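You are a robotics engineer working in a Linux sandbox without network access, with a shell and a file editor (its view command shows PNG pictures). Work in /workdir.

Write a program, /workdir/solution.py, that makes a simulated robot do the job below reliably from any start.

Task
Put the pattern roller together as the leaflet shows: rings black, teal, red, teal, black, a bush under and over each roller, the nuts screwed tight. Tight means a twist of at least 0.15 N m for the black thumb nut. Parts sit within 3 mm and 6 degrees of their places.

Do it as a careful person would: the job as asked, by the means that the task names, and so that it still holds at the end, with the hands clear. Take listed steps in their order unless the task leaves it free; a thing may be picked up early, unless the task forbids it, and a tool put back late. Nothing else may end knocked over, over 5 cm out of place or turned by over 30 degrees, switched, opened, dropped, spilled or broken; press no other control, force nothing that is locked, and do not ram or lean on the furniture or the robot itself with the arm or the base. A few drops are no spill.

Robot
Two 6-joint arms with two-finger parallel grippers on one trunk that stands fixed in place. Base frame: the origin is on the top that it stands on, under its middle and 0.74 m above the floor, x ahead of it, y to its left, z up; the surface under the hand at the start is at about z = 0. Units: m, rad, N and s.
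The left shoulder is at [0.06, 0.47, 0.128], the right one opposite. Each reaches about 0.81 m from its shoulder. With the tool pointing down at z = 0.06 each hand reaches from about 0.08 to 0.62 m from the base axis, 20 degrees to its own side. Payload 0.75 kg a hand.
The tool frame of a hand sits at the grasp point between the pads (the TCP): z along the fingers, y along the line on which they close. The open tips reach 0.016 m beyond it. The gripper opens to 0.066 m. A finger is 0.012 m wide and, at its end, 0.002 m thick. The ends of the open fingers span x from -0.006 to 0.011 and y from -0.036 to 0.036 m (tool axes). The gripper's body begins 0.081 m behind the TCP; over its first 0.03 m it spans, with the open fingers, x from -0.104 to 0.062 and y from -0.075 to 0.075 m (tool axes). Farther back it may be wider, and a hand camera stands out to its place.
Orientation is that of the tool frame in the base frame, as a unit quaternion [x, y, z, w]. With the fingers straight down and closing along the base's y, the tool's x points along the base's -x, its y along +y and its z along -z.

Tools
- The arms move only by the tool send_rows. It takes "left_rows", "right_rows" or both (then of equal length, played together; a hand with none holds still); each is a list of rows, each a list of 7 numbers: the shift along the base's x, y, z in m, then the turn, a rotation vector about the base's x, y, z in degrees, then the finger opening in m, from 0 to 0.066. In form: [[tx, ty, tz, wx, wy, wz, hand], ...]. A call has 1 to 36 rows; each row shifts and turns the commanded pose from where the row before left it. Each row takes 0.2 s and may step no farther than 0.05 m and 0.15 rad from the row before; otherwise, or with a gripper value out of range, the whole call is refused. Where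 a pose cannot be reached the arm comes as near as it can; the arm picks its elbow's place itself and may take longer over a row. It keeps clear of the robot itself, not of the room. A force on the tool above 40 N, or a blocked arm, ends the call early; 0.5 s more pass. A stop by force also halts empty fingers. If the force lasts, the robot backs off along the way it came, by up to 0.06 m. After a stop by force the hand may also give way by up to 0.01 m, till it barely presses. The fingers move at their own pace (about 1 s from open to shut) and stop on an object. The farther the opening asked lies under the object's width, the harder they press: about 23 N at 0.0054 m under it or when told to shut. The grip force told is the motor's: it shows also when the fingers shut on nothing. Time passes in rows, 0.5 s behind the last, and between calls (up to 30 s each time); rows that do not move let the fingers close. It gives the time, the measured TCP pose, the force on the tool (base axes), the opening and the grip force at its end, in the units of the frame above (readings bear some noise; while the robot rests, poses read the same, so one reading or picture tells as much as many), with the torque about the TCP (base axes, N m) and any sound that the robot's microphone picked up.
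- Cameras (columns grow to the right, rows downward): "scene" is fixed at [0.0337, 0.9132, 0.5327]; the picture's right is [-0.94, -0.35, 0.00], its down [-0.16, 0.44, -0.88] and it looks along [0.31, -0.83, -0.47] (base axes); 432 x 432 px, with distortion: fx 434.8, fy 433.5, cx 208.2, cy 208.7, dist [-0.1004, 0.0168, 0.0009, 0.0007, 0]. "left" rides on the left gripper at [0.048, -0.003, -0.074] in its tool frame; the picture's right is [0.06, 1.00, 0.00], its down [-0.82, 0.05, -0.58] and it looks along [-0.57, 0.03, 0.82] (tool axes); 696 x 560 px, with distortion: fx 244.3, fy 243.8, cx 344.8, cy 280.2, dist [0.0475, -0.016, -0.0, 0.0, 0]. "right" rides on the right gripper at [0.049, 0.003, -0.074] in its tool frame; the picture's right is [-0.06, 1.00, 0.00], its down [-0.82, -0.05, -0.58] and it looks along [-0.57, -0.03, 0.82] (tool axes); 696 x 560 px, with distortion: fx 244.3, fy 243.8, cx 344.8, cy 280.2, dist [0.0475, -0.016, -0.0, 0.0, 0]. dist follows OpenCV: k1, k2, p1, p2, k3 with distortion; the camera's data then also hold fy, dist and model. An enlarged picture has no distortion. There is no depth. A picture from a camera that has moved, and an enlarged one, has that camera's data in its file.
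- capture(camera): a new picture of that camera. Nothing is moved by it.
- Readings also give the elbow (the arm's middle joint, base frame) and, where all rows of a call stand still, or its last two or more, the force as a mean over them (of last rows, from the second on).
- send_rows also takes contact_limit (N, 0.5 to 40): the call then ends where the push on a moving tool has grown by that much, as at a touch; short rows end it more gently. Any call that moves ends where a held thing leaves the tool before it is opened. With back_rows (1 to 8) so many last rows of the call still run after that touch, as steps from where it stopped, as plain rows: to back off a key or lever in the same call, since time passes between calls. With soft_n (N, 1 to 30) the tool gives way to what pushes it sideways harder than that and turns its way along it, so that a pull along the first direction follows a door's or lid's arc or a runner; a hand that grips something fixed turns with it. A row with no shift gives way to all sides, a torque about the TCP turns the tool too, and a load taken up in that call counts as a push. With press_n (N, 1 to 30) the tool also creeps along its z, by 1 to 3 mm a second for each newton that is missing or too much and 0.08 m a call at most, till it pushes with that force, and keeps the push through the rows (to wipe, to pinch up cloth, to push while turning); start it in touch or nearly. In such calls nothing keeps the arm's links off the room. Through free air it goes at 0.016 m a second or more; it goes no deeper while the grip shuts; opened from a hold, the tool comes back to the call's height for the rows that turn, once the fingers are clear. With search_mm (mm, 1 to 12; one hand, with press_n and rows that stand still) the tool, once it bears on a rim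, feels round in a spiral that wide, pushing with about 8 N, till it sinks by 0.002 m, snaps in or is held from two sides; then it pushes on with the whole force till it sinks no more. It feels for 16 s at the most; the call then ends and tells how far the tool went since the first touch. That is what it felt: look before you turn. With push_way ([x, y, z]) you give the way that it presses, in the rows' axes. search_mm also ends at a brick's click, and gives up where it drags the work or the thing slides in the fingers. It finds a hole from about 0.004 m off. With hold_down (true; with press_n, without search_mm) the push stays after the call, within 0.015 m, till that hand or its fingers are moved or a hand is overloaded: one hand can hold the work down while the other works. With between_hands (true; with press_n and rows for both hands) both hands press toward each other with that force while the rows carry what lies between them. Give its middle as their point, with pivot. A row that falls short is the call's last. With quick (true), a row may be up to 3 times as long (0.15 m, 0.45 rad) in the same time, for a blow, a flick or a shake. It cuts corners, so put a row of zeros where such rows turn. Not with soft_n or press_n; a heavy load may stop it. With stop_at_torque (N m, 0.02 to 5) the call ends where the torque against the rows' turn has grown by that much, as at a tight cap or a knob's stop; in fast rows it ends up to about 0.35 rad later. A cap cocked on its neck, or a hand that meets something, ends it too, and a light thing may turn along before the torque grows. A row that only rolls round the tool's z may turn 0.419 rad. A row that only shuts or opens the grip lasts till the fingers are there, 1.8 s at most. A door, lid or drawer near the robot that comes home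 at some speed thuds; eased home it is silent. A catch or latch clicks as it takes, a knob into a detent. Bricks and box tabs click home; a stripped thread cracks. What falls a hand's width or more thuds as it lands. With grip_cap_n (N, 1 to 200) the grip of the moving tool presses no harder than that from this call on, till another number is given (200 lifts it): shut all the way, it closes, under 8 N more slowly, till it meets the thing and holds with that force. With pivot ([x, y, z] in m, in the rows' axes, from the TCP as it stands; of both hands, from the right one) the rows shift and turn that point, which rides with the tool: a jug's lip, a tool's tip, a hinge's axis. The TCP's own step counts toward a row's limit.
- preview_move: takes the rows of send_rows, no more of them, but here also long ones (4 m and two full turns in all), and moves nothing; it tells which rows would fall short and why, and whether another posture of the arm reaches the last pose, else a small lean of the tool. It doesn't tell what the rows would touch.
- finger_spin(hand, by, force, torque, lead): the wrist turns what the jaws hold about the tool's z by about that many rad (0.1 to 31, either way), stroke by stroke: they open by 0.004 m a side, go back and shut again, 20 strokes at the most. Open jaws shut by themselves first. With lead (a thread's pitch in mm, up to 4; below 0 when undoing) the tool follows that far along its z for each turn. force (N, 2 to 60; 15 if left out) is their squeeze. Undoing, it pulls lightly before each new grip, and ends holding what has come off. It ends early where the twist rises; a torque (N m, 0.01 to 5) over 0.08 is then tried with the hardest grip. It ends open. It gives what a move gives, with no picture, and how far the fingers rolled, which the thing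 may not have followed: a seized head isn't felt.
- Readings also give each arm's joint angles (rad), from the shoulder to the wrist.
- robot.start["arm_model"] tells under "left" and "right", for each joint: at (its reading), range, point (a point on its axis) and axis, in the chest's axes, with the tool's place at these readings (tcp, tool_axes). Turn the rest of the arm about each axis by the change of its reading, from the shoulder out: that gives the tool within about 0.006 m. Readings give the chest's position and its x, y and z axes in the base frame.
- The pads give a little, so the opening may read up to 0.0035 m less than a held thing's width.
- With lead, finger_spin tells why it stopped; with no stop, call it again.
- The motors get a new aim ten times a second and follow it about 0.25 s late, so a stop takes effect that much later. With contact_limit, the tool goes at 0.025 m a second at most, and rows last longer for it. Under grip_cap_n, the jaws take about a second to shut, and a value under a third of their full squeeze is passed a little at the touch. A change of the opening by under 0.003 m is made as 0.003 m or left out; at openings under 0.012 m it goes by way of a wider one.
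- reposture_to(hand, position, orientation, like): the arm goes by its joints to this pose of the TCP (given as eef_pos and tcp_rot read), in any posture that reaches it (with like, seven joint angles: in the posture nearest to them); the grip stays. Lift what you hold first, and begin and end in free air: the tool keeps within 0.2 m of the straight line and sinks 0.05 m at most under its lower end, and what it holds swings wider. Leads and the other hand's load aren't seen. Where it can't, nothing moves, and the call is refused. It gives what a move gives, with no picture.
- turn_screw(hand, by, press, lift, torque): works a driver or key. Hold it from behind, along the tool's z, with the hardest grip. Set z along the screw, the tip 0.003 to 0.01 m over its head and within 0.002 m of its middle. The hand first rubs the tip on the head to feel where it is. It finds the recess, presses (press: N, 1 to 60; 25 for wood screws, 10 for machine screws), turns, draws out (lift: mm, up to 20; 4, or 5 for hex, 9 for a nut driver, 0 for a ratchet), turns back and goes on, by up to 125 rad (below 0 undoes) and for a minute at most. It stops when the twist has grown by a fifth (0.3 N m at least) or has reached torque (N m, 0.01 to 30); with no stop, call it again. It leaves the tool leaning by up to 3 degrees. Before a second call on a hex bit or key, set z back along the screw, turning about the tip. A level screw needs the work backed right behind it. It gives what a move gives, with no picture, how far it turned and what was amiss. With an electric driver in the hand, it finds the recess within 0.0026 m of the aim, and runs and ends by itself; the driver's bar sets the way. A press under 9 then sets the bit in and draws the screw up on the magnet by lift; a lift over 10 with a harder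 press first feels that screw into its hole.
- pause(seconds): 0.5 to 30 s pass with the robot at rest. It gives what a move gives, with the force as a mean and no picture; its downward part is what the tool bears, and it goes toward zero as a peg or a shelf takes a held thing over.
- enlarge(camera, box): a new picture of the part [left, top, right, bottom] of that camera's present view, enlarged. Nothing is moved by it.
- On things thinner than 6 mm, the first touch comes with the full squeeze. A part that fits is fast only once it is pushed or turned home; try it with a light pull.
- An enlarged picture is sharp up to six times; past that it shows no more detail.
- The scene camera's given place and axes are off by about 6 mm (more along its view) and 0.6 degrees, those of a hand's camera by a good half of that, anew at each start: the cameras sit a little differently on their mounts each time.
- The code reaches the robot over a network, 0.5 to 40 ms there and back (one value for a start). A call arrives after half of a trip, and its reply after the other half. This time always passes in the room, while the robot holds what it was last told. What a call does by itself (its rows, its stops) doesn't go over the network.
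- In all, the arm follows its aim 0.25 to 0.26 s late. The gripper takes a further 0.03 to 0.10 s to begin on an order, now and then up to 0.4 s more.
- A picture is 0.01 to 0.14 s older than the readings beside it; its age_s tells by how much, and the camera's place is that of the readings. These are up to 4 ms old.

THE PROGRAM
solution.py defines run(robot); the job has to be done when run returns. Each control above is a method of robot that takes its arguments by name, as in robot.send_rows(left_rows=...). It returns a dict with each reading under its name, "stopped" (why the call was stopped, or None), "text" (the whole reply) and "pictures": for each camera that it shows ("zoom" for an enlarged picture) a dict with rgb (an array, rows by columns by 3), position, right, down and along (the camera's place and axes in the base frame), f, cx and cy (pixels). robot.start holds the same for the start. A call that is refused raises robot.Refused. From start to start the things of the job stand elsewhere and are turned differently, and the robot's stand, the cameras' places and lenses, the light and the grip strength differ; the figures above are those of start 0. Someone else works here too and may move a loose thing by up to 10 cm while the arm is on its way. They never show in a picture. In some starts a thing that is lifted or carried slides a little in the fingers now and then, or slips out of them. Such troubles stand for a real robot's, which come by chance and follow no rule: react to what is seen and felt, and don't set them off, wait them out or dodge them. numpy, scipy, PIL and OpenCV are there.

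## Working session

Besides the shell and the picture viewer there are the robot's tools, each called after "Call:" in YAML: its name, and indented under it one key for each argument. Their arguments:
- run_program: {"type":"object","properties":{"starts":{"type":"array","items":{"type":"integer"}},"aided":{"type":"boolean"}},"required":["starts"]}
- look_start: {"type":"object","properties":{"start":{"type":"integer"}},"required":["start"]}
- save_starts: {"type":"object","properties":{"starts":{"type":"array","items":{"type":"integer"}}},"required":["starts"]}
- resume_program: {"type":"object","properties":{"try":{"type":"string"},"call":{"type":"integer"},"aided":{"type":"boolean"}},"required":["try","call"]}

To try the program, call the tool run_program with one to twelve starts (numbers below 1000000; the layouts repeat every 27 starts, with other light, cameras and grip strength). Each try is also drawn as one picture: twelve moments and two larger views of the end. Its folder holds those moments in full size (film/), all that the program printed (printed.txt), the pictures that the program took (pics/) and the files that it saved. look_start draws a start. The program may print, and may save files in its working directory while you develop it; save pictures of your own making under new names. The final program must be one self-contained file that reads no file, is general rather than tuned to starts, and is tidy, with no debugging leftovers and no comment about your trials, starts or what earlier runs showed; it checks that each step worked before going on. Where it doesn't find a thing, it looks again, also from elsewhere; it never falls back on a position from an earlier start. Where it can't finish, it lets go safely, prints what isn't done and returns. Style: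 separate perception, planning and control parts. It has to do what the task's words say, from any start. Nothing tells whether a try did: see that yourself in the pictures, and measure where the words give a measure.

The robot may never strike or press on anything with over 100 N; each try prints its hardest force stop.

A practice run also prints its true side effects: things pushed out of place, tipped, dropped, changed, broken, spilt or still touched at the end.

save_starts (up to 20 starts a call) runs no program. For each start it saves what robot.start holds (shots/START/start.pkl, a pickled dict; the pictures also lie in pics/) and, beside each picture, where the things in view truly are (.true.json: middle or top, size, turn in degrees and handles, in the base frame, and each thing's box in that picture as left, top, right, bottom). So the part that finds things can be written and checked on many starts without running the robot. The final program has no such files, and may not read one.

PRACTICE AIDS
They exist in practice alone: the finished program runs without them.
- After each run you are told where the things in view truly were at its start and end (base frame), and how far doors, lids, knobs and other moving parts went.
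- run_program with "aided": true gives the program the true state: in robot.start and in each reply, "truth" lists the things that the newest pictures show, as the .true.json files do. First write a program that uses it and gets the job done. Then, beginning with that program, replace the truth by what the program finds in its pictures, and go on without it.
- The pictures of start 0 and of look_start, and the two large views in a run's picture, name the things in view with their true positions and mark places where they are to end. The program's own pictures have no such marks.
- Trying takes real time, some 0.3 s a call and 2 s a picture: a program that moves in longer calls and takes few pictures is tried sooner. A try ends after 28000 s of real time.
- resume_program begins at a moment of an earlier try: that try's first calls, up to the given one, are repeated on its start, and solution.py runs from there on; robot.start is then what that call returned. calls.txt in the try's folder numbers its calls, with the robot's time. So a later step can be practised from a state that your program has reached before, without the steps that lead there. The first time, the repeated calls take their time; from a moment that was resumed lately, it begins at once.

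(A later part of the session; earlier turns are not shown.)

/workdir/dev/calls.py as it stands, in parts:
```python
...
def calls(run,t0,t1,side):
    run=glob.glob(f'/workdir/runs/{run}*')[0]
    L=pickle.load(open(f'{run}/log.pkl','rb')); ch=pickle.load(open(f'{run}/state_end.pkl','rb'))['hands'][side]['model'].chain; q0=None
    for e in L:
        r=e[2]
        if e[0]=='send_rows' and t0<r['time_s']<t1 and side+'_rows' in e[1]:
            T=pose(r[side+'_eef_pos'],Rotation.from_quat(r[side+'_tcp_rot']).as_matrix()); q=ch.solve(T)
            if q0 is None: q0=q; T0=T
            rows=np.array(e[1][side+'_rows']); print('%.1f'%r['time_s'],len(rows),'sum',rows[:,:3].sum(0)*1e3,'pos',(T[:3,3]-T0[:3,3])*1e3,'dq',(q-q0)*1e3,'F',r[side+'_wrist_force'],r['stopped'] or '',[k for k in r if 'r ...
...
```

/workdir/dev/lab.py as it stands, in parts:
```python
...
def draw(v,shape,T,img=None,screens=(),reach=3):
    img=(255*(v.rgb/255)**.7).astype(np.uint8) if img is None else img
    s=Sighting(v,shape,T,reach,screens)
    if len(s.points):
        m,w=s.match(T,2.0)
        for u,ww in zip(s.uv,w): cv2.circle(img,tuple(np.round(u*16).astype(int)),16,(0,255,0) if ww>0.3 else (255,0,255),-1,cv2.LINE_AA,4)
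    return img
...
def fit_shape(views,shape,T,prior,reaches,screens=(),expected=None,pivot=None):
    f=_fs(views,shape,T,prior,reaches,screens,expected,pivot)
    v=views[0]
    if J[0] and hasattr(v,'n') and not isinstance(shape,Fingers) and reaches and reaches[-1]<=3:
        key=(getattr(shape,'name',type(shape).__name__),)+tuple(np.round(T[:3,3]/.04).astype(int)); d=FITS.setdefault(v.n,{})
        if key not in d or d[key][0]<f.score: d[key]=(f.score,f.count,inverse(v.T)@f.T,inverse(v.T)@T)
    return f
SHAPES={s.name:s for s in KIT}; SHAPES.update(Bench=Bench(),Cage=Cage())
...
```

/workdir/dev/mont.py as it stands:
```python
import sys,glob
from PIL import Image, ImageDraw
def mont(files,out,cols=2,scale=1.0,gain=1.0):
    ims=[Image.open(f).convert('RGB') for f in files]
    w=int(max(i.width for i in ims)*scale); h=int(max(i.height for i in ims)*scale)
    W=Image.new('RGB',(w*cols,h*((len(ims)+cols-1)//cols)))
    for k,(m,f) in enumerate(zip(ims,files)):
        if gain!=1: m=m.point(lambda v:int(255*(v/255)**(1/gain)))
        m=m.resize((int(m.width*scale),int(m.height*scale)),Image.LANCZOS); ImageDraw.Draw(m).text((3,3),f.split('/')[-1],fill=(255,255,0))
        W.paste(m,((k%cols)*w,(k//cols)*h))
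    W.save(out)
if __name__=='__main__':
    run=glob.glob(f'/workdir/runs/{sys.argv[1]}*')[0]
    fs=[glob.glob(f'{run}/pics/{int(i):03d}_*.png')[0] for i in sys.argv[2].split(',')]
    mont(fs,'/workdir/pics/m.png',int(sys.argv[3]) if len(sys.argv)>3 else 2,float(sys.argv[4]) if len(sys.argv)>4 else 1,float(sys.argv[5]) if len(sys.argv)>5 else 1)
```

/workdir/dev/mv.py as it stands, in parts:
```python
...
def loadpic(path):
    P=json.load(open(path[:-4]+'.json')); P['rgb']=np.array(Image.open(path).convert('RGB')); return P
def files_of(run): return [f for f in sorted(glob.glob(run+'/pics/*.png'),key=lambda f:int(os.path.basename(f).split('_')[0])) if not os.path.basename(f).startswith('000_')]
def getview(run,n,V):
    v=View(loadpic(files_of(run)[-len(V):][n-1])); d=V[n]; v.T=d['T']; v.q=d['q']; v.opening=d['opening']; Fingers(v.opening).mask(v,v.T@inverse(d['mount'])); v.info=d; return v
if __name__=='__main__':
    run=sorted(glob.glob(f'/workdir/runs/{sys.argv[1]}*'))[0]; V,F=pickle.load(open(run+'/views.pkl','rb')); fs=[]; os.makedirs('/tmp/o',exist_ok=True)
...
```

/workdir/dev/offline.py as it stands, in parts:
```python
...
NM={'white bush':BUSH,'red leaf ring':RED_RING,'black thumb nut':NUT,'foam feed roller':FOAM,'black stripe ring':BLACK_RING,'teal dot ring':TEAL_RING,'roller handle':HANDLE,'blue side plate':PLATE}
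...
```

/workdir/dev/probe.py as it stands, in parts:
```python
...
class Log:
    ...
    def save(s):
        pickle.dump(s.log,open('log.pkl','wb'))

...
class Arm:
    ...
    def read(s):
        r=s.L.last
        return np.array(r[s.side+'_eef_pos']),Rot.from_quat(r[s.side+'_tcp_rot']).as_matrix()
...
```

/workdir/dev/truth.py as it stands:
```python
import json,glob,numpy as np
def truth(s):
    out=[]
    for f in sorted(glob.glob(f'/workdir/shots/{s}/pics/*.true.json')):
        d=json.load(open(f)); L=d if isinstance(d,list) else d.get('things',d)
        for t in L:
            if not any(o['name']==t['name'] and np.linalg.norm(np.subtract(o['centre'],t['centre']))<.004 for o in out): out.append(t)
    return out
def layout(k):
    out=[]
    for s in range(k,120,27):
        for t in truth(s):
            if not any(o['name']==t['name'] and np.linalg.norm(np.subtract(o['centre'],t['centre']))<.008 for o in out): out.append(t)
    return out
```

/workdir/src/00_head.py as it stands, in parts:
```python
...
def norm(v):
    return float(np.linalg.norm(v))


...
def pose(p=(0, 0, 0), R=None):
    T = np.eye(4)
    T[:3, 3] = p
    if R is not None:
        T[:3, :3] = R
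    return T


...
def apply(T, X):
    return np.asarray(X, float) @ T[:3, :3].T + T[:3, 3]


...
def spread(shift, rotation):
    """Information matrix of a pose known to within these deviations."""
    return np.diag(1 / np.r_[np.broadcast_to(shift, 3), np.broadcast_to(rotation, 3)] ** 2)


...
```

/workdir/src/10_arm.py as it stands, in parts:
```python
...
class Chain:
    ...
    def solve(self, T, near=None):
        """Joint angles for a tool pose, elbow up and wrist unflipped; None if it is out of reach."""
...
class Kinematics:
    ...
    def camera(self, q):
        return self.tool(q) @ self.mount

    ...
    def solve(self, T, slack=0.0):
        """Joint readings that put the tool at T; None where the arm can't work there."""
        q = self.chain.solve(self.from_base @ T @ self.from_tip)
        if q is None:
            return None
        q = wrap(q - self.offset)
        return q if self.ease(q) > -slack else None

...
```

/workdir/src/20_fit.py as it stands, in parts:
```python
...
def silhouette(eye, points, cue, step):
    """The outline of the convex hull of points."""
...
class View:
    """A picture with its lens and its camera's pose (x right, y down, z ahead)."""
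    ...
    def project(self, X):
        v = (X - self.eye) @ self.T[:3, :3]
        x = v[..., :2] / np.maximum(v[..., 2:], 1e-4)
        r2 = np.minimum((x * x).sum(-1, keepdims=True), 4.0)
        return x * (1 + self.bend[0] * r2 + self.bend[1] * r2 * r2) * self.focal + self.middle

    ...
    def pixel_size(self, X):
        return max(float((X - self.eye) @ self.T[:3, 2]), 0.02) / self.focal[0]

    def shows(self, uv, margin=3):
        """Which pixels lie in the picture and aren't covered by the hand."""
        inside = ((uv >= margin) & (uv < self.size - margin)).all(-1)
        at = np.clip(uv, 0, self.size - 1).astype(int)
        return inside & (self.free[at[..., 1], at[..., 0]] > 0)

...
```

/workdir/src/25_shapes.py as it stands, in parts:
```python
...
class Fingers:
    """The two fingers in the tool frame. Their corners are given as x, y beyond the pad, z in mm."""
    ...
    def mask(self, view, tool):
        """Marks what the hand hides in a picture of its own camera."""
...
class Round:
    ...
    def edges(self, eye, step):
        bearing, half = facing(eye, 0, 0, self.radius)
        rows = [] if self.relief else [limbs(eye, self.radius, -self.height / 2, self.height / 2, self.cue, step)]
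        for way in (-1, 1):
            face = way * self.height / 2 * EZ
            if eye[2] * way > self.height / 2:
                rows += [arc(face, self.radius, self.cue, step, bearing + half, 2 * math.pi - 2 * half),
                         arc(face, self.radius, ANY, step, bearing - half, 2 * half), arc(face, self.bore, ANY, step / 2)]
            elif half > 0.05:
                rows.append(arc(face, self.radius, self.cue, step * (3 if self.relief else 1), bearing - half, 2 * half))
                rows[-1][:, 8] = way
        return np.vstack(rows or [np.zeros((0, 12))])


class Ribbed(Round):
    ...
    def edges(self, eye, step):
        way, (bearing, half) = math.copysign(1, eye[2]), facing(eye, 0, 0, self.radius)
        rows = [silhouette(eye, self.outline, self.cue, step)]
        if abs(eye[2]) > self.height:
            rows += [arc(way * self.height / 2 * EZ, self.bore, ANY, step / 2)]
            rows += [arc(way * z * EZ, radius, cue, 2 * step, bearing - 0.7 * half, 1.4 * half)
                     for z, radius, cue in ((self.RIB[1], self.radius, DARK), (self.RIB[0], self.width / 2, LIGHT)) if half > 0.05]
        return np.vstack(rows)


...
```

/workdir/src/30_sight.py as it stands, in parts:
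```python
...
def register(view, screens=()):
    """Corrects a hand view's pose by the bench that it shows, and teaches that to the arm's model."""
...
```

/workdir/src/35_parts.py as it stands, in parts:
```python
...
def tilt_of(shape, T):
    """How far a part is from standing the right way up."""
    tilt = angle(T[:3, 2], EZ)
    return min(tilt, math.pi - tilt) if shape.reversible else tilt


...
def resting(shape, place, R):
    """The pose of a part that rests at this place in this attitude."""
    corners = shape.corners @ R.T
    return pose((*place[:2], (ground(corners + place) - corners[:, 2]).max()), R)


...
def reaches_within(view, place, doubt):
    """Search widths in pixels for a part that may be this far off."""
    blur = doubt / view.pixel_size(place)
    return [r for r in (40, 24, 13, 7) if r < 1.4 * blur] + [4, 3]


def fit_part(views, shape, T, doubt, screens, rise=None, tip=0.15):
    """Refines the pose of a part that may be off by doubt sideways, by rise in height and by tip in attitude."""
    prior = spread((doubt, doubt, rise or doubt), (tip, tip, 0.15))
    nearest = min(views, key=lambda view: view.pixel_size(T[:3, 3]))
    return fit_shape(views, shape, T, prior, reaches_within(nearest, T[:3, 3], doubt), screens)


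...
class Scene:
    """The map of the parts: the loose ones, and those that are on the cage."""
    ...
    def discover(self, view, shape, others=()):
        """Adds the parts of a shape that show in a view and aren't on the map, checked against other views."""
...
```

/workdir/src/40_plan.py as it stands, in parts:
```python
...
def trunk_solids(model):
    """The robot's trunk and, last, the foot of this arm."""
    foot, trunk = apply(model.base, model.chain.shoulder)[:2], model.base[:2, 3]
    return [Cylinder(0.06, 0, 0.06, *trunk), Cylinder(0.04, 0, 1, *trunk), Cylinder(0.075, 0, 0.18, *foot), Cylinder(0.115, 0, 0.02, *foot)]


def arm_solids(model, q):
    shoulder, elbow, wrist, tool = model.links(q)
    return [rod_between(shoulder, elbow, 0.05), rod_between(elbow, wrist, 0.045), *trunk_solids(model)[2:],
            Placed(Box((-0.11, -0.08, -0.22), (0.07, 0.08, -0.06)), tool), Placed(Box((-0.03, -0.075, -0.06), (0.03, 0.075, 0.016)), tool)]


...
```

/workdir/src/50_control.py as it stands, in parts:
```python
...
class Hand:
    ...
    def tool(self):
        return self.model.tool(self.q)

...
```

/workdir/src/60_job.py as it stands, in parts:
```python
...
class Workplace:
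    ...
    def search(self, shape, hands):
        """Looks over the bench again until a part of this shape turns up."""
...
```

```bash
cd /workdir; cat > dev/stat.py <<'E'
import sys,glob,re,numpy as np,collections
np.set_printoptions(precision=1,suppress=True,linewidth=170)
D=collections.defaultdict(list)
for r in sys.argv[1:]:
  for d in sorted(glob.glob(f'/workdir/runs/{r}*')):
    name=None; prev=None
    for l in open(d+'/out.txt'):
        m=re.search(r'== (.*?) (end rod|middle rod|square post)',l)
        if m: name=m.group(1); continue
        V=[np.array(x.replace(',',' ').split(),float) for x in re.findall(r'\[([-\d\., ]+)\]',l)]
        w=l.split()
        if len(w)<4: continue
        if w[2]=='examine' and V:
            f=re.search(r'\(([\d\.]+), (\d+)\)',l)
            if f and int(f.group(2))<8 and float(f.group(1))>.6 and V[-1][2]>13: D['examine z',name].append([V[-1][2],float(f.group(1))*100])
        if w[2] in('before','held','seated') and float(w[3])>.45: D[w[2]+('0' if w[2]=='held' and prev=='grip' else ''),name].append(np.r_[V[0],float(w[3])*100])
        if w[2]=='at' and w[3]=='part': D['at part','all'].append(V[0])
        if w[2]=='grip': D['grip',name].append([float(w[3])])
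        if w[2]=='settled': D['settled','all'].append([float(w[3])])
        if w[2]=='cage': D['cage','all'].append(np.r_[V[0],float(w[3])*100,float(w[4])])
        prev=w[2]
for k in sorted(D): A=np.array(D[k]); print(*k,len(A),'mean',A.mean(0),'sd',A.std(0),'min',A.min(0),'max',A.max(0))
E
python dev/stat.py 028
```

```text
at part all 56 mean [ 0.1  0.2 -0.2] sd [0.7 0.7 0.7] min [-1.3 -1.7 -2. ] max [1.7 1.4 1.9]
before black ring 8 mean [ 0.4  0.3 -0.2 65.8] sd [0.4 0.5 0.9 7.5] min [-0.2 -0.3 -2.4 54. ] max [ 0.8  1.3  0.6 75. ]
before foam roller 2 mean [-0.4 -1.   0.1 85. ] sd [0.2 0.8 0.2 2. ] min [-0.7 -1.8 -0.1 83. ] max [-0.2 -0.1  0.2 87. ]
before handle 6 mean [-0.3  0.   1.4 67.3] sd [0.8 0.8 1.  2.3] min [-1.8 -0.9  0.3 65. ] max [ 0.7  1.7  3.6 72. ]
before red ring 6 mean [ 0.  -0.1  0.1 76.8] sd [0.4 0.2 0.2 3.3] min [-0.6 -0.5 -0.2 72. ] max [ 0.6  0.2  0.4 82. ]
before side plate 1 mean [-0.3  0.7  0.5 84. ] sd [0. 0. 0. 0.] min [-0.3  0.7  0.5 84. ] max [-0.3  0.7  0.5 84. ]
before teal ring 12 mean [-0.2  0.   0.4 80.9] sd [0.6 0.4 0.2 6.6] min [-1.  -0.4  0.  70. ] max [ 0.9  0.8  0.8 91. ]
before thumb nut 3 mean [-0.2 -0.5  1.3 80. ] sd [0.8 0.3 0.5 3.7] min [-1.4 -0.9  0.8 76. ] max [ 0.4 -0.3  1.9 85. ]
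before white bush 18 mean [-0.1 -0.2  0.2 77.7] sd [0.6 0.7 0.4 6.1] min [-1.  -1.4 -0.7 67. ] max [ 1.   0.9  1.1 90. ]
cage all 57 mean [-0.   0.1  0.8 58.4 91.9] sd [ 0.4  0.5  0.6 26.2 53.6] min [-0.8 -0.9  0.   0.   0. ] max [  1.3   1.4   2.1  81.  219. ]
examine z black ring 47 mean [17.4 78.5] sd [2.1 4.2] min [16. 62.] max [23.1 81. ]
examine z foam roller 2 mean [63.9 84. ] sd [0.1 4. ] min [63.8 80. ] max [64. 88.]
examine z red ring 5 mean [32.1 78.2] sd [ 0.3 10.6] min [31.8 65. ] max [32.5 92. ]
examine z side plate 1 mean [29.6 91. ] sd [0. 0.] min [29.6 91. ] max [29.6 91. ]
examine z teal ring 8 mean [22.4 88.6] sd [0.3 6.1] min [22. 77.] max [22.8 94. ]
examine z thumb nut 6 mean [26.7 77.5] sd [1.1 2.4] min [25.1 74. ] max [28.8 81. ]
examine z white bush 16 mean [20.  87.4] sd [0.4 6.6] min [19.5 73. ] max [21. 95.]
grip black ring 8 mean [51.4] sd [0.3] min [51.] max [52.]
grip foam roller 2 mean [47.3] sd [0.] min [47.3] max [47.3]
grip handle 6 mean [23.2] sd [0.] min [23.2] max [23.2]
grip red ring 6 mean [51.7] sd [0.3] min [51.4] max [52.2]
grip side plate 1 mean [39.] sd [0.] min [39.] max [39.]
grip teal ring 12 mean [51.5] sd [0.3] min [51.] max [51.9]
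grip thumb nut 3 mean [22.8] sd [0.1] min [22.7] max [22.9]
grip white bush 18 mean [20.6] sd [0.2] min [20.2] max [21.]
held black ring 8 mean [-0.1  0.   0.3 64.1] sd [0.1 0.  0.4 8. ] min [-0.4  0.   0.  49. ] max [ 0.1  0.1  1.4 73. ]
held foam roller 2 mean [ 0.1  0.1 -0.1 80. ] sd [0.  0.1 0.3 1. ] min [ 0.1  0.  -0.5 79. ] max [ 0.1  0.2  0.2 81. ]
held handle 13 mean [ 0.1  0.   0.6 71.8] sd [1.4 0.2 1.4 2.9] min [-2.3 -0.3 -0.7 66. ] max [ 4.1  0.4  4.1 76. ]
held red ring 6 mean [ 0.  0.  1. 53.] sd [0.2 0.1 1.1 2.1] min [-0.2 -0.2 -0.1 50. ] max [ 0.4  0.1  3.1 56. ]
held side plate 1 mean [ 0.   0.1 -0.1 81. ] sd [0. 0. 0. 0.] min [ 0.   0.1 -0.1 81. ] max [ 0.   0.1 -0.1 81. ]
held teal ring 12 mean [-0.1  0.   0.2 57.5] sd [0.6 0.1 0.9 6.7] min [-1.4 -0.1 -1.6 49. ] max [ 0.7  0.3  1.6 67. ]
held thumb nut 3 mean [ 0.1  0.1 -0.2 76.3] sd [0.3 0.1 0.6 7.6] min [-0.2 -0.  -1.  70. ] max [ 0.6  0.2  0.4 87. ]
held white bush 18 mean [ 0.2 -0.  -0.  70.7] sd [0.6 0.1 0.5 7. ] min [-0.6 -0.1 -1.  61. ] max [ 2.4  0.2  1.1 84. ]
held0 black ring 8 mean [-0.5  0.2  2.6 60.1] sd [0.9 0.1 1.  5.8] min [-2.2  0.1  1.  50. ] max [ 0.8  0.3  4.  67. ]
held0 foam roller 2 mean [-0.2  0.4 -0.2 79.5] sd [0.7 0.1 0.6 3.5] min [-0.8  0.3 -0.8 76. ] max [ 0.5  0.6  0.3 83. ]
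held0 handle 6 mean [ 0.6 -0.1  0.3 70.3] sd [0.8 0.2 0.5 5.2] min [-1.1 -0.4 -0.5 64. ] max [ 1.2  0.3  1.1 78. ]
held0 red ring 5 mean [-0.1  0.2  0.7 53. ] sd [0.6 0.1 0.3 2.6] min [-0.8 -0.   0.3 51. ] max [ 0.7  0.3  1.1 58. ]
held0 side plate 1 mean [-2.3 -0.1  0.6 83. ] sd [0. 0. 0. 0.] min [-2.3 -0.1  0.6 83. ] max [-2.3 -0.1  0.6 83. ]
held0 teal ring 12 mean [-0.6  0.2  2.  59.7] sd [0.9 0.2 0.8 6.7] min [-2.5 -0.2  0.5 48. ] max [ 0.8  0.5  3.2 76. ]
held0 thumb nut 3 mean [-1.4 -0.1  1.8 87.3] sd [0.7 0.  0.4 1.7] min [-2.2 -0.1  1.3 85. ] max [-0.4  0.   2.2 89. ]
held0 white bush 17 mean [ 0.7  0.1 -0.  71.2] sd [0.7 0.1 0.3 9.8] min [-0.6  0.  -0.7 50. ] max [ 1.6  0.2  0.2 88. ]
seated black ring 8 mean [-0.6  0.9  0.6 59.9] sd [ 0.6  0.6  3.2 11.5] min [-1.5 -0.4 -7.5 48. ] max [ 0.4  1.6  2.8 76. ]
seated foam roller 2 mean [-0.5 -0.5  2.5 73.5] sd [0.2 0.7 0.5 3.5] min [-0.7 -1.1  2.  70. ] max [-0.3  0.2  3.  77. ]
seated handle 1 mean [-0.2 -0.4  1.9 60. ] sd [0. 0. 0. 0.] min [-0.2 -0.4  1.9 60. ] max [-0.2 -0.4  1.9 60. ]
seated red ring 6 mean [-0.3  0.4  0.1 74.7] sd [0.3 0.3 0.2 6.3] min [-0.7  0.  -0.1 65. ] max [ 0.1  0.7  0.4 81. ]
seated side plate 1 mean [-0.2  0.4  0.8 77. ] sd [0. 0. 0. 0.] min [-0.2  0.4  0.8 77. ] max [-0.2  0.4  0.8 77. ]
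seated teal ring 12 mean [-0.4  0.5 -0.  72.7] sd [0.5 0.4 0.3 8. ] min [-1.  -0.1 -0.7 55. ] max [ 0.5  1.2  0.4 82. ]
seated thumb nut 2 mean [-0.7 -0.3  2.5 60. ] sd [ 0.5  0.3  0.3 13. ] min [-1.1 -0.7  2.1 47. ] max [-0.2  0.   2.8 73. ]
seated white bush 16 mean [-0.1  0.4  1.7 83.6] sd [0.7 0.9 0.6 5.3] min [-1.1 -1.7  0.8 76. ] max [ 1.2  1.7  2.8 93. ]
settled all 48 mean [0.5] sd [0.2] min [0.1] max [1.6]
```

```bash
cd /workdir; python dev/mv.py 028_start108 68,72 2 1; grep -n -B1 -A22 "step 10" runs/028_start117/out.txt | cut -c1-150; grep -A14 "step 8" runs/028_start117/out.txt | cut -c1-150
```

```text
194- 559 p104 == handle square post
195: 559 p104 step 10 call 338 cpu 50
196- 569 p106 examine handle [(0.01, 82)] [ 122.8 -122.    27. ]
197- 574 p108 examine handle [(0.01, 82)] [ 122.8 -122.    27. ]
198- 578 p110 examine handle [(0.01, 82)] [ 122.7 -122.3   27.1]
199-handle, square post: the handle isn't where it was
200- 583 p112 examine handle [(0.42, 79)] [-163.9 -286.9   26.2]
201- 586 p114 examine handle [(0.51, 76)] [-164.2 -290.5   23. ]
202- 586 p114 plan right 0.60 [-1.   0.  -0.2] 0.036 0.030
203- 592 p115 before 0.65 309 [-1.8  1.7  3.6] [-0.3  2.1 -0.9]
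204- 597 p115 at part [-0.2  1.1 -0.3]
205- 598 p115 grip 23.20 33.60
206- 599 p116 held 0.64 219 [ 1.1 -0.2  1.1] [ 0.1  1.3 -0.5]
207- 607 p118 held 0.74 262 [ 0.1 -0.2  0.7] [ 0.9  1.8 -0. ]
208- 607 p118 cage 0.000 0 [0. 0. 0.] [0. 0. 0.]
209-handle, square post: the stud can't be made out
210- 608 p120 held 0.75 262 [-0. -0.  0.] [ 0. -0.  0.]
211- 608 p120 cage 0.000 0 [0. 0. 0.] [0. 0. 0.]
212-handle, square post: the stud can't be made out
213- 615 p122 held 0.74 217 [-0.  -0.  -0.4] [ 0.2 -0.9  0.1]
214- 620 p122 left [-0.6  0.8 -0.2]
215- 624 p124 examine handle [(0.64, 90)] [  98.  -259.5   26.8]
216- 627 p126 examine handle [(0.59, 90)] [  97.5 -258.9   26.8]
217- 627 p126 plan right 0.40 [-0.9  0.  -0.5] 0.036 0.030
 442 p76 step 8 call 245 cpu 48
white bush, end rod: the white bush isn't where it was
 449 p79 examine white bush [(0.92, 1), (0.92, 1), (0.23, 41), (0.17, 85), (0.17, 87)] [-47.8 396.4  19.7]
 449 p79 plan left 0.070 [ 0.  0. -1.] 0.035 0.022
 453 p80 before 0.84 254 [-0.3 -0.5 -0.4] [-0.1 -0.2 -0.1]
 457 p80 at part [-0.2 -0.4  0.5]
 458 p80 grip 20.70 33.40
 460 p81 held 0.69 186 [1.1 0.2 0. ] [-0.3 -0.   0. ]
white bush, end rod: the white bush is held so that it can't go on
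white bush, end rod: the white bush is held so that it can't go on
 463 p83 held 0.64 184 [-0.  0.  0.] [-0.  -0.3  0. ]
 470 p83 left [-0.1 -0.5 -0.7]
 473 p85 examine white bush [(0.82, 0), (0.82, 0), (0.25, 84), (0.19, 88), (0.19, 84)] [162.1 318.   19.7]
 473 p85 plan left 0.060 [-0.2  0.  -1. ] 0.035 0.022
 476 p86 before 0.84 257 [0.1 0.1 0. ] [ 0.2  0.1 -0. ]
```

View /workdir/pics/m.png

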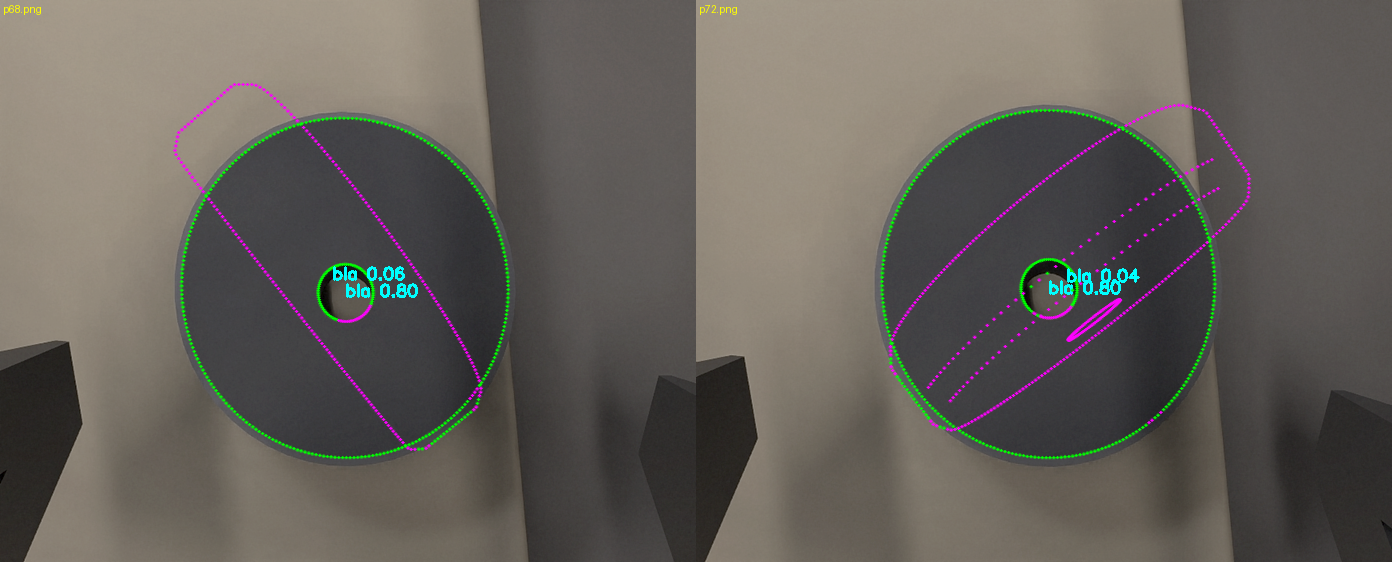

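```bash
cd /workdir; python - <<'E'
p='src/25_shapes.py'; s=open(p).read()
s=s.replace('''            rows += [arc(way * self.height / 2 * EZ, self.bore, ANY, step / 2)]
''','''            face = way * self.height / 2 * EZ
            rows += [arc(face, self.bore, ANY, step / 2), arc(face, self.radius, self.cue, step, bearing + half, 2 * math.pi - 2 * half)]
''').replace("rows = [silhouette(eye, self.outline, self.cue, step)]","rows = [silhouette(eye, self.outline, ANY, step)]")
open(p,'w').write(s)
E
cat > dev/refit.py <<'E'
"refit.py RUN name : refits a shape in all close views"
import sys; sys.path.insert(0,'/workdir/dev')
from mv import *
name=sys.argv[2]; sh=SHAPES[name]; fs=[]
for run in sorted(glob.glob(f'/workdir/runs/{sys.argv[1]}*')):
    V,F=pickle.load(open(run+'/views.pkl','rb')); out=open(run+'/out.txt').read().split('\n'); done=set()
    cur=None
    for l in out:
        w=l.split()
        if '==' in w: cur=name in l
        if cur and len(w)>3 and w[2] in('examine','before','held','seated') and (w[2]!='examine' or w[2] not in done):
            done.add(w[2]) if w[2]=='examine' and 0 else None
            n=int(w[1][1:]); v=getview(run,n,V); c=[x for k,x in F.get(n,{}).items() if k[0]==name]
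            if not c: continue
            sc,cnt,T,T0=max(c,key=lambda x:x[0]); d=V[n]
            if w[2]=='held':
                v.T=d['mount']; T0=v.T@T0; T=v.T@T
                f=fit_shape([v],sh,T0,spread((2*MM,.7*MM,2*MM),(.06,.12,.06)),reaches_within(v,T0[:3,3],4*MM),pivot=PAD)
            else:
                T0=v.T@T0; T=v.T@T
                if w[2]!='seated' and tilt_of(sh,T0)<.1: T0=resting(sh,T0[:3,3],np.eye(3))
                f=fit_part([v],sh,T0,2.5*MM,[],tip=.05)
            if (w[2],n//12) in done: continue
            done.add((w[2],n//12))
            print(run[-3:],n,w[2],'%.2f>%.2f'%(sc,f.score),T[:3,3]*1e3,'>',f.T[:3,3]*1e3,'t%.0f'%(tilt_of(sh,f.T)/DEG))
E
python dev/refit.py 028 "black ring"
```

```text
108 38 examine 0.70>0.72 [ 62.5 192.   22.8] > [ 62.3 191.8  23.2] t0
108 39 before 0.75>0.79 [ 62.9 192.1  22.8] > [ 62.8 192.1  22.9] t0
108 40 held 0.60>0.72 [ 3.3  0.1 14.8] > [ 3.1  0.2 15.3] t28
108 43 seated 0.44>0.61 [ 0.6 53.8 55.4] > [-1.2 54.2 59.8] t1
108 68 examine 0.80>0.73 [156.9 264.6  16.8] > [156.9 263.7  22.6] t0
108 72 examine 0.80>0.68 [157.4 264.9  17. ] > [157.1 263.9  22.5] t0
108 84 examine 0.80>0.73 [157.6 265.3  16.9] > [157.3 264.1  22.5] t0
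109 37 examine 0.55>0.46 [-125.   395.7   20.5] > [-125.2  395.7   21. ] t5
109 40 before 0.54>0.58 [-124.2  396.    19.1] > [-125.2  396.2   21.7] t1
109 41 held 0.66>0.51 [ 1.3  0.1 15. ] > [ 3.   0.  12.6] t11
109 44 seated 0.76>0.43 [-0.6 54.2 49. ] > [-0.3 52.8 58.9] t3
109 71 examine 0.20>0.20 [121.1 528.3  27.2] > [122.6 527.6  27.5] t84
109 74 examine 0.62>0.70 [ 40.2 152.9  18.1] > [ 40.5 153.9  22.2] t1
109 83 before 0.67>0.71 [ 40.7 153.4  22.5] > [ 40.7 153.4  22.5] t1
109 84 held 0.50>0.52 [ 2.   0.1 11.3] > [ 1.8  0.2 11.7] t2
109 87 seated 0.71>0.66 [ -0.5  54.2 141.3] > [ -0.5  54.2 141.3] t1
111 35 examine 0.69>0.69 [ 14.  130.7  22.7] > [ 14.  130.7  22.7] t1
111 36 before 0.57>0.56 [ 14.9 132.1  23.3] > [ 14.5 131.4  22.7] t0
111 37 held 0.61>0.72 [ 2.6  0.2 15.6] > [ 2.5  0.2 15.7] t29
111 40 seated 0.40>0.57 [ 0.6 53.8 57.6] > [ 0.9 54.7 59.8] t1
111 65 examine 0.81>0.57 [-121.7  379.2   16. ] > [-120.6  378.3   21.9] t4
111 73 examine 0.80>0.48 [-121.3  379.2   16.6] > [-121.3  379.2   16.6] t1
115 34 examine 0.74>0.74 [ 49.  122.5  23.1] > [ 49.  122.5  23. ] t1
115 35 before 0.67>0.74 [ 49.8 123.1  23.3] > [ 49.5 122.8  23. ] t0
115 36 held 0.67>0.76 [ 5.4  0.3 14.7] > [ 5.3  0.3 14.9] t29
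115 39 seated 0.49>0.62 [-1.2 53.9 58.1] > [-0.7 54.4 59.7] t1
115 62 examine 0.81>0.73 [  0.  390.   16.4] > [  0.4 389.2  22.5] t0
115 72 examine 0.80>0.71 [ -0.1 389.8  16.7] > [  0.3 388.9  22.3] t0
116 37 examine 0.71>0.72 [ 61.8 132.5  23. ] > [ 61.8 132.5  23.1] t1
116 38 before 0.75>0.82 [ 62.2 133.2  22.5] > [ 62.2 133.2  22.5] t0
116 39 held 0.64>0.74 [ 3.8  0.3 13.1] > [ 3.6  0.3 13.5] t29
116 42 seated 0.41>0.61 [-0.9 52.5 55.3] > [-0.2 54.2 59.5] t0
116 69 examine 0.81>0.76 [-128.5  341.5   16.3] > [-128.5  340.5   22.9] t0
116 73 examine 0.80>0.76 [-128.9  341.2   16.9] > [-128.6  340.    23. ] t0
116 85 examine 0.80>0.76 [-129.   341.4   16.6] > [-128.8  340.2   22.7] t0
117 34 examine 0.70>0.77 [ 34.4 200.1  22.7] > [ 34.5 200.2  22.6] t0
117 35 before 0.71>0.76 [ 34.3 199.8  23. ] > [ 34.3 199.8  23.1] t0
117 36 held 0.61>0.76 [ 4.6  0.3 17.2] > [ 4.5  0.3 17.5] t29
117 39 seated 0.45>0.61 [-0.1 54.3 58.2] > [-0.7 54.3 59.6] t1
117 62 examine 0.55>0.70 [198.9 378.6  18.3] > [198.9 378.6  18.4] t21
117 65 before 0.60>0.71 [198.9 379.6  18.1] > [198.9 379.6  18. ] t21
117 66 held 0.52>0.53 [ 2.4  0.1 11.2] > [ 2.2  0.2 11.8] t9
117 69 seated 0.75>0.74 [ -0.7  54.4 141.3] > [ -0.7  54.3 141.3] t1
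```

```bash
cd /workdir; sed -n '/step 12/,$p' runs/028_start109/out.txt | grep -v "at nut" | cut -c1-160 | head -75;  python dev/mv.py 028_start117 106,114,115,116,117,118 3 .6
```

```text
 658 p122 step 12 call 400 cpu 50
 663 p124 examine thumb nut [(0.74, 1), (0.74, 3), (0.46, 74), (0.43, 77), (0.42, 77)] [  74.1 -343.1   28.8]
 667 p126 examine thumb nut [(0.78, 6), (0.78, 6), (0.6, 73), (0.46, 73), (0.44, 78)] [  75.2 -344.    26.6]
 667 p126 plan right 0.020 [ 0.  0. -1.] 0.037 0.022
 671 p127 before 0.79 75 [ 0.4 -0.3  1.1] [ 0.2 -0.4  3. ]
 674 p127 at part [-0.8  0.1 -1.1]
 675 p127 grip 22.70 33.00
 676 p128 held 0.85 40 [-1.6 -0.1  1.3] [ 0.2 -0.4  0.2]
 682 p130 held 0.70 61 [-0.   0.2 -0. ] [ 0.2  1.6 -0.5]
 682 p130 cage 0.72 70 [-0.3 -0.7  1. ] [-0.  -0.1 -0.2]
 688 p130 settled 0.51 [-0.   0.1 -0.2]
 689 p130 on stud [ 0.8 -0.   8.9] -2.64
 694 p130 started [ 0.4  0.  10.9] 0.16
 708 p130 turned 0 0.11 [1] 2.80 22.20 [-1.5  0.6 11. ]
 723 p130 turned 1 0.11 [5 7] 2.80 22.30 [-1.  -0.9  9.1]
 738 p130 turned 2 0.13 [0 0] 2.80 22.60 [-0.9  0.2  7.8]
 759 p130 turned 3 0.16 [ 3  1  0  0 -1  0  2  0  0  0  0  3  1  0  6] 2.80 22.20 [ 0.1 -0.5  5.9]
 783 p130 turned 4 0.14 [ 0  2  0  2  0  1  0  0  2  3  3  3  2 -1  0] 2.80 22.70 [-1.1  0.9  7.5]
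 806 p130 turned 5 0.13 [ 3 -2  0  0  1  1  0  0  3  0  4  8  7 18 25 32 38] 2.50 22.30 [ 0.4 -1.5  7.2]
 808 p131 seated 0.39 74 [-0.2 -0.4  0.6] [-0.2 -1.  -0.2]
 813 p133 seated 0.73 79 [-1.1 -0.7  2.8] [-0.4 -1.5  1.7]
 813 p133 == thumb nut end rod
 813 p133 step 13 call 526 cpu 51
 818 p135 examine thumb nut [(0.75, 5), (0.74, 5), (0.44, 77), (0.43, 129), (0.42, 73)] [  24.1 -417.4   26.9]
 823 p137 examine thumb nut [(0.78, 6), (0.76, 2), (0.46, 92), (0.44, 84), (0.41, 126)] [  25.2 -417.8   26.3]
 823 p137 restage right (0, 0.0) True [-120.  -40.   24.] 0.060 [-0.2  0.  -1. ]
 826 p138 before 0.85 76 [ 0.3 -0.4  0.8] [ 0.1 -0.3  1.8]
 829 p138 at part [-1.2  0.7 -0.6]
 830 p138 grip 22.80 33.10
 831 p139 held 0.88 42 [-2.2 -0.1  2.2] [ 0.6 -1.  -0.2]
 837 p141 held 0.87 42 [-0.2 -0.   0.4] [-0.   1.5  0.2]
 843 p141 left [ 2.3 -0.8 -2.9]
 856 p143 examine thumb nut [(0.81, 5), (0.8, 2), (0.51, 149), (0.5, 151), (0.5, 152)] [-116.8  -38.8   26.7]
 860 p145 examine thumb nut [(0.79, 4), (0.78, 3), (0.51, 138), (0.51, 148), (0.51, 149)] [-116.3  -38.4   25.1]
 860 p145 plan left 0.030 [ 0.  0. -1.] 0.037 0.022
 864 p146 before 0.76 76 [-1.4 -0.9  1.9] [-0.2  0.2 -4.2]
 872 p146 at part [-0.6 -0.1 -1.1]
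 873 p146 grip 22.90 33.00
 874 p147 held 0.89 40 [-0.4  0.   1.9] [-0.4 -1.8 -0.1]
 878 p149 held 0.72 64 [ 0.6 -0.  -1. ] [-0.4  0.3 -0. ]
 878 p149 cage 0.58 29 [0.3 0.2 0.2] [ 0. -0. -0.]
 880 p149 settled 0.15 [0.4 0.  0.3]
 881 p149 on stud [-1.  -0.3  7.5] -2.52
 886 p149 started [-1.4 -0.9  9.5] 0.14
 900 p149 turned 0 0.077 [2 0] 2.80 23.00 [-0.6  0.   8.9]
 913 p149 turned 1 0.098 [1] 2.80 22.90 [-2.  -0.2  9.5]
 928 p149 turned 2 0.091 [0] 2.80 22.80 [-0.3 -0.6  6.4]
 949 p149 turned 3 0.090 [ 2  4  0  2  0  3  0  3  1  0 -1  0  3  1] 2.80 22.70 [-1.1  0.3  6.7]
 968 p149 turned 4 0.12 [0 2 3 1 1 2 2 0 1 0 0 4 0 0] 2.80 22.20 [-3.  -0.   6.4]
 998 p149 turned 5 0.064 [ 3  5  3  7  7  5  6 10 10 13 12 13 15 12 13 16 14 16 15 14 21 22 22 21 22 24] 1.90 22.20 [0.2 0.3 5.9]
1000 p150 seated 0.39 77 [1.3 0.6 3.1] [ 0.1 -0.1 -3.6]
1006 p152 seated 0.47 76 [-0.2  0.   2.1] [ 1.1 -0.1 -1.3]
1006 p152 == thumb nut middle rod
1006 p152 step 14 call 677 cpu 54
1017 p154 examine thumb nut [(0.14, 144), (0.13, 145), (0.13, 142), (0.11, 146), (0.11, 142)] [ 182.7 -389.3   24.8]
1022 p156 examine thumb nut [(0.11, 146), (0.1, 146), (0.1, 149), (0.09, 142), (0.08, 144)] [ 181.3 -389.3   24. ]
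1024 p158 examine thumb nut [(0.13, 140), (0.13, 142), (0.13, 139), (0.12, 145), (0.1, 146)] [ 180.2 -389.9   23.9]
thumb nut, middle rod: the thumb nut isn't where it was
thumb nut, middle rod: the thumb nut isn't where it was
1032 p161 examine thumb nut [(0.37, 97), (0.35, 88), (0.3, 144), (0.28, 148), (0.22, 140)] [-119.7  538.4   12.1]
1037 p163 examine thumb nut [(0.25, 83), (0.23, 143), (0.21, 147), (0.19, 97), (0.13, 90)] [-120.3  538.8   10. ]
thumb nut, middle rod: the thumb nut isn't where it was
thumb nut, middle rod: the thumb nut isn't where it was
thumb nut, middle rod: the thumb nut isn't where it was
thumb nut, middle rod: the thumb nut isn't where it was
1101 p178 examine thumb nut [(0.5, 11), (0.42, 77), (0.41, 78), (0.4, 79), (0.36, 81)] [ 195.7 -397.8   22.8]
thumb nut, middle rod: the thumb nut isn't where it was
thumb nut, middle rod: the thumb nut isn't where it was
1117 p183 examine thumb nut [(0.51, 10), (0.43, 80), (0.42, 78), (0.41, 78), (0.38, 80)] [ 195.5 -398.2   22.6]
thumb nut, middle rod: the thumb nut isn't where it was
thumb nut, middle rod: the thumb nut isn't where it was
Traceback (most recent call last):
  File "/workdir/dev/lab.py", line 68, in run
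    try: f(job)
         ~^^^^^
```

```bash
cd /workdir; cp pics/m.png pics/m2.png; python dev/mv.py 028_start109 153,154,177,178,182,183 3 .6; head -9 runs/028_start109/out.txt | tail -2 | cut -c1-200
```

```text
   thumb nut (-153,146,26 t80 m0.51) (-119,536,12 t76 m0.57) (-153,70,26 t78 m0.57) (75,-345,24 t1 m0.96) (24,-418,24 t4 m0.94) (182,-390,29 t56 m0.84) (194,-402,24 t3 m0.62)
  80 p19 == white bush end rod
```

View /workdir/pics/m2.png

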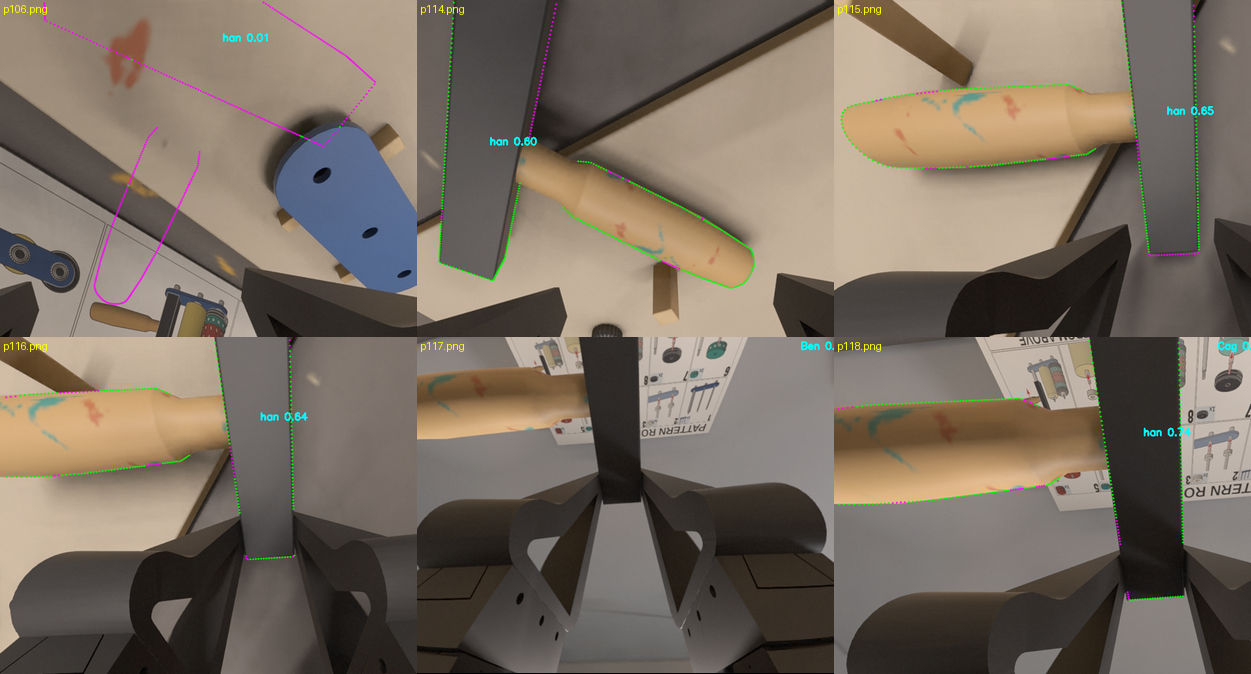

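View /workdir/pics/m.png

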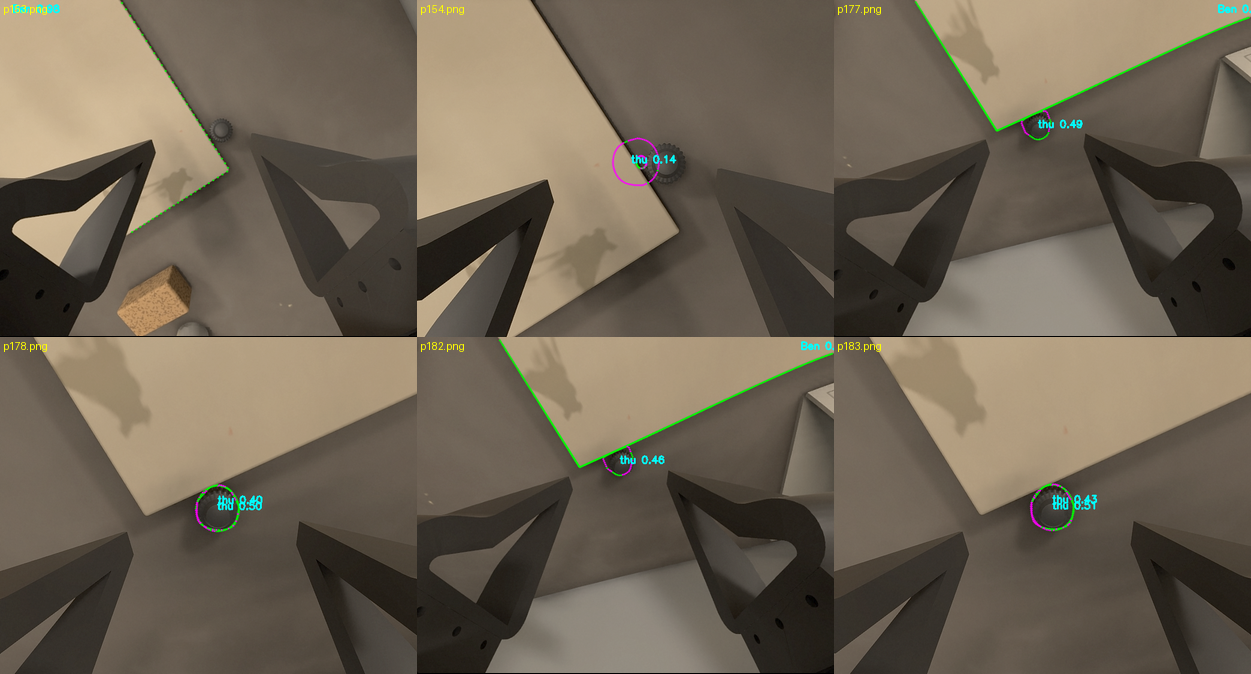

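```bash
cd /workdir; cat > dev/sv.py <<'E'
"sv.py RUN.. : replays the survey offline and compares it with the truth"
import sys; sys.path.insert(0,'/workdir/dev')
from mv import *
from offline import NM
from truth import layout
class H: pass
def true_parts(start):
    k=start%27; off=np.array([.344,.026,0]) if k==8 else np.array([.33,.04,0])
    return [(NM[t['name']],np.array(t['centre'])-off,t['tilt']) for t in layout(k) if t['name'] in NM]
def middle(p): return apply(p.T,(0,-.061,0)) if p.shape is HANDLE else p.place
def views_of(run,upto=None):
    V,F=pickle.load(open(run+'/views.pkl','rb')); st=pickle.load(open(sorted(glob.glob(run+'/state0.pkl')+glob.glob(run+'/state_end.pkl'))[0],'rb'))
    last=max(int(l.split()[1][1:]) for l in open(run+'/out.txt') if 'mapped' in l or '== white bush end' in l and int(l.split()[0])<160)
    cache=run+'/reg.pkl'; R=pickle.load(open(cache,'rb')) if os.path.exists(cache) else {}
    hs={}
    for s in('left','right'): hs[s]=H(); hs[s].model=st['hands'][s]['model']; hs[s].side=s
    park=lambda h:h.model.chain.solve(pose((0.25,math.copysign(0.44,h.model.chain.shoulder[1]),0.28),DOWN))
    out=[]
    for n in upto or range(1,last+1):
        v=View(loadpic(files_of(run)[-len(V):][n-1])); d=V[n]; v.hand=hs[d['side']]; v.q=d['q']; v.opening=d['opening']; v.n=n; v.T=v.hand.model.camera(v.q); Fingers(v.opening).mask(v,v.hand.model.tool(v.q))
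        if n not in R: m=v.hand.model; v.hand.model=copy.deepcopy(m); R[n]=v.T if register(v) else None; R[n]=v.T if R[n] is not None else None; v.hand.model=m
        if R[n] is None: continue
        v.T=R[n]; o=hs['left' if d['side']=='right' else 'right']; v.screens=arm_solids(o.model,park(o))+trunk_solids(v.hand.model); out.append(v)
    pickle.dump(R,open(cache,'wb')); return out
def judge(parts,start):
    s=''; used=set(); bad=[]
    for sh,c,tl in true_parts(start):
        if sh.reversible: tl=min(tl,180-tl)
        c2=[p for p in parts if p.shape is sh and id(p) not in used and norm(middle(p)-c)<.03]
        if not c2: s+=' MISS %s%s t%.0f;'%(sh.name.split()[0],(c*1e3).round(),tl); continue
        p=min(c2,key=lambda p:norm(middle(p)-c)); used.add(id(p)); e=norm(middle(p)-c); t=tilt_of(sh,p.T)/DEG
        if e>(.008 if sh is HANDLE else .0055) or abs(t-tl)>14 or p.merit<.6: s+=' off %s%s %.0fmm t%.0f/%.0f m%.2f;'%(sh.name.split()[0],(c*1e3).round(),e*1e3,t,tl,p.merit)
    for p in parts:
        if id(p) not in used: s+=' PH %s%s m%.2f;'%(p.shape.name.split()[0],(p.place*1e3).round(),p.merit); bad.append(p)
    return s.replace('. ',' ').replace('.]',']').replace('  ',' '),bad
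def one(run):
    start=int(run.split('start')[-1]); views=views_of(run); S=Scene(); t=time.process_time()
    S.survey(views) if hasattr(S,'survey') else [S.discover(v,sh,[o for o in views if o is not v]) for sh in KIT for v in views]
    s,bad=judge(S.loose,start); crops=[]
    for p in bad:
        v=min((v for v in views if v.shows(v.project(p.place),12)),key=lambda v:norm(v.eye-p.place)); u=v.project(p.place); r=max(30,.9*np.ptp(p.shape.corners,axis=0).max()/v.pixel_size(p.place))
        im=Image.fromarray(draw(v,p.shape,p.T)).crop((u[0]-r,u[1]-r,u[0]+r,u[1]+r)).resize((150,150)); crops.append(im)
    return '%d(%d) %.0fs%s'%(start,start%27,time.process_time()-t,s),crops
if __name__=='__main__':
    from multiprocessing import Pool
    runs=[d for r in sys.argv[1:] for d in sorted(glob.glob(f'/workdir/runs/{r}*'))]; C=[]
    for s,c in Pool(2).imap(one,runs): print(s,flush=True); C+=c
    if C:
        M=Image.new('RGB',(150*8,150*((len(C)+7)//8)))
        for i,c in enumerate(C): M.paste(c,(150*(i%8),150*(i//8)))
        M.save('/workdir/pics/ph.png')
E
time python dev/sv.py 028
```

```text
108(0) 28s off white[171 417  5] 7mm t46/0 m0.55; off thumb[ 82 -294  24] 8mm t87/0 m0.66; PH white[ 222 -248  10] m0.69; PH thumb[-118 537  12] m0.52; PH thumb[ -60 -355  26] m0.57;
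109(1) 26s off white[153 398 19] 8mm t2/0 m0.54; off thumb[ 200 -400  10] 16mm t3/0 m0.71; PH foam[  9 -529  24] m0.54; PH handle[-208 -303  14] m0.62; PH handle[193 125 26] m0.60; PH handle[193 51 26] m0.61; PH black[-146 172  41] m0.52; PH black[118 528 28] m0.66; PH black[-109 529  27] m0.51; PH black[-150  61  26] m0.51; PH black[ 181 -376  41] m0.55;
111(3) 26s off white[138 365 19] 8mm t2/0 m0.52; off white[197 313  5] 7mm t48/0 m0.65; off handle[ -65 -317  70] 10mm t3/1 m0.60; off thumb[-134 -295  24] 9mm t91/0 m0.56; off thumb[-201 -187  12] 6mm t78/90 m0.64; PH foam[ 12 -521  24] m0.53; PH black[-146 170  41] m0.55; PH white[-128 -311  25] m0.59; PH thumb[-118 536  12] m0.53;
115(7) 28s off white[124 412 11] 9mm t86/90 m0.52; off handle[ -65 -317  70] 11mm t6/1 m0.55; off thumb[ 226 -318  10] 4mm t1/144 m0.80; PH black[-144  84  42] m0.51; PH thumb[-153 176  26] m0.68; PH thumb[-119 536  12] m0.53;
116(8) 29s off white[126 370 19] 8mm t2/0 m0.54; PH foam[ -5 -516  24] m0.53; PH black[-145 -17  41] m0.56; PH black[179 333 41] m0.60; PH thumb[-145 -195  30] m0.57;
117(9) 30s off white[-48 396 19] 8mm t3/0 m0.58; off white[ 64 435  5] 7mm t87/0 m0.63; PH handle[ -4 -103  72] m0.51; PH black[185 529 28] m0.61; PH thumb[ 63 399 30] m0.50; PH thumb[ -69 -253  26] m0.56; PH thumb[-153 -38  25] m0.61; PH thumb[ 50 -511  10] m0.55;
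real	1m29.991s
user	2m50.696s
sys	0m0.559s
```

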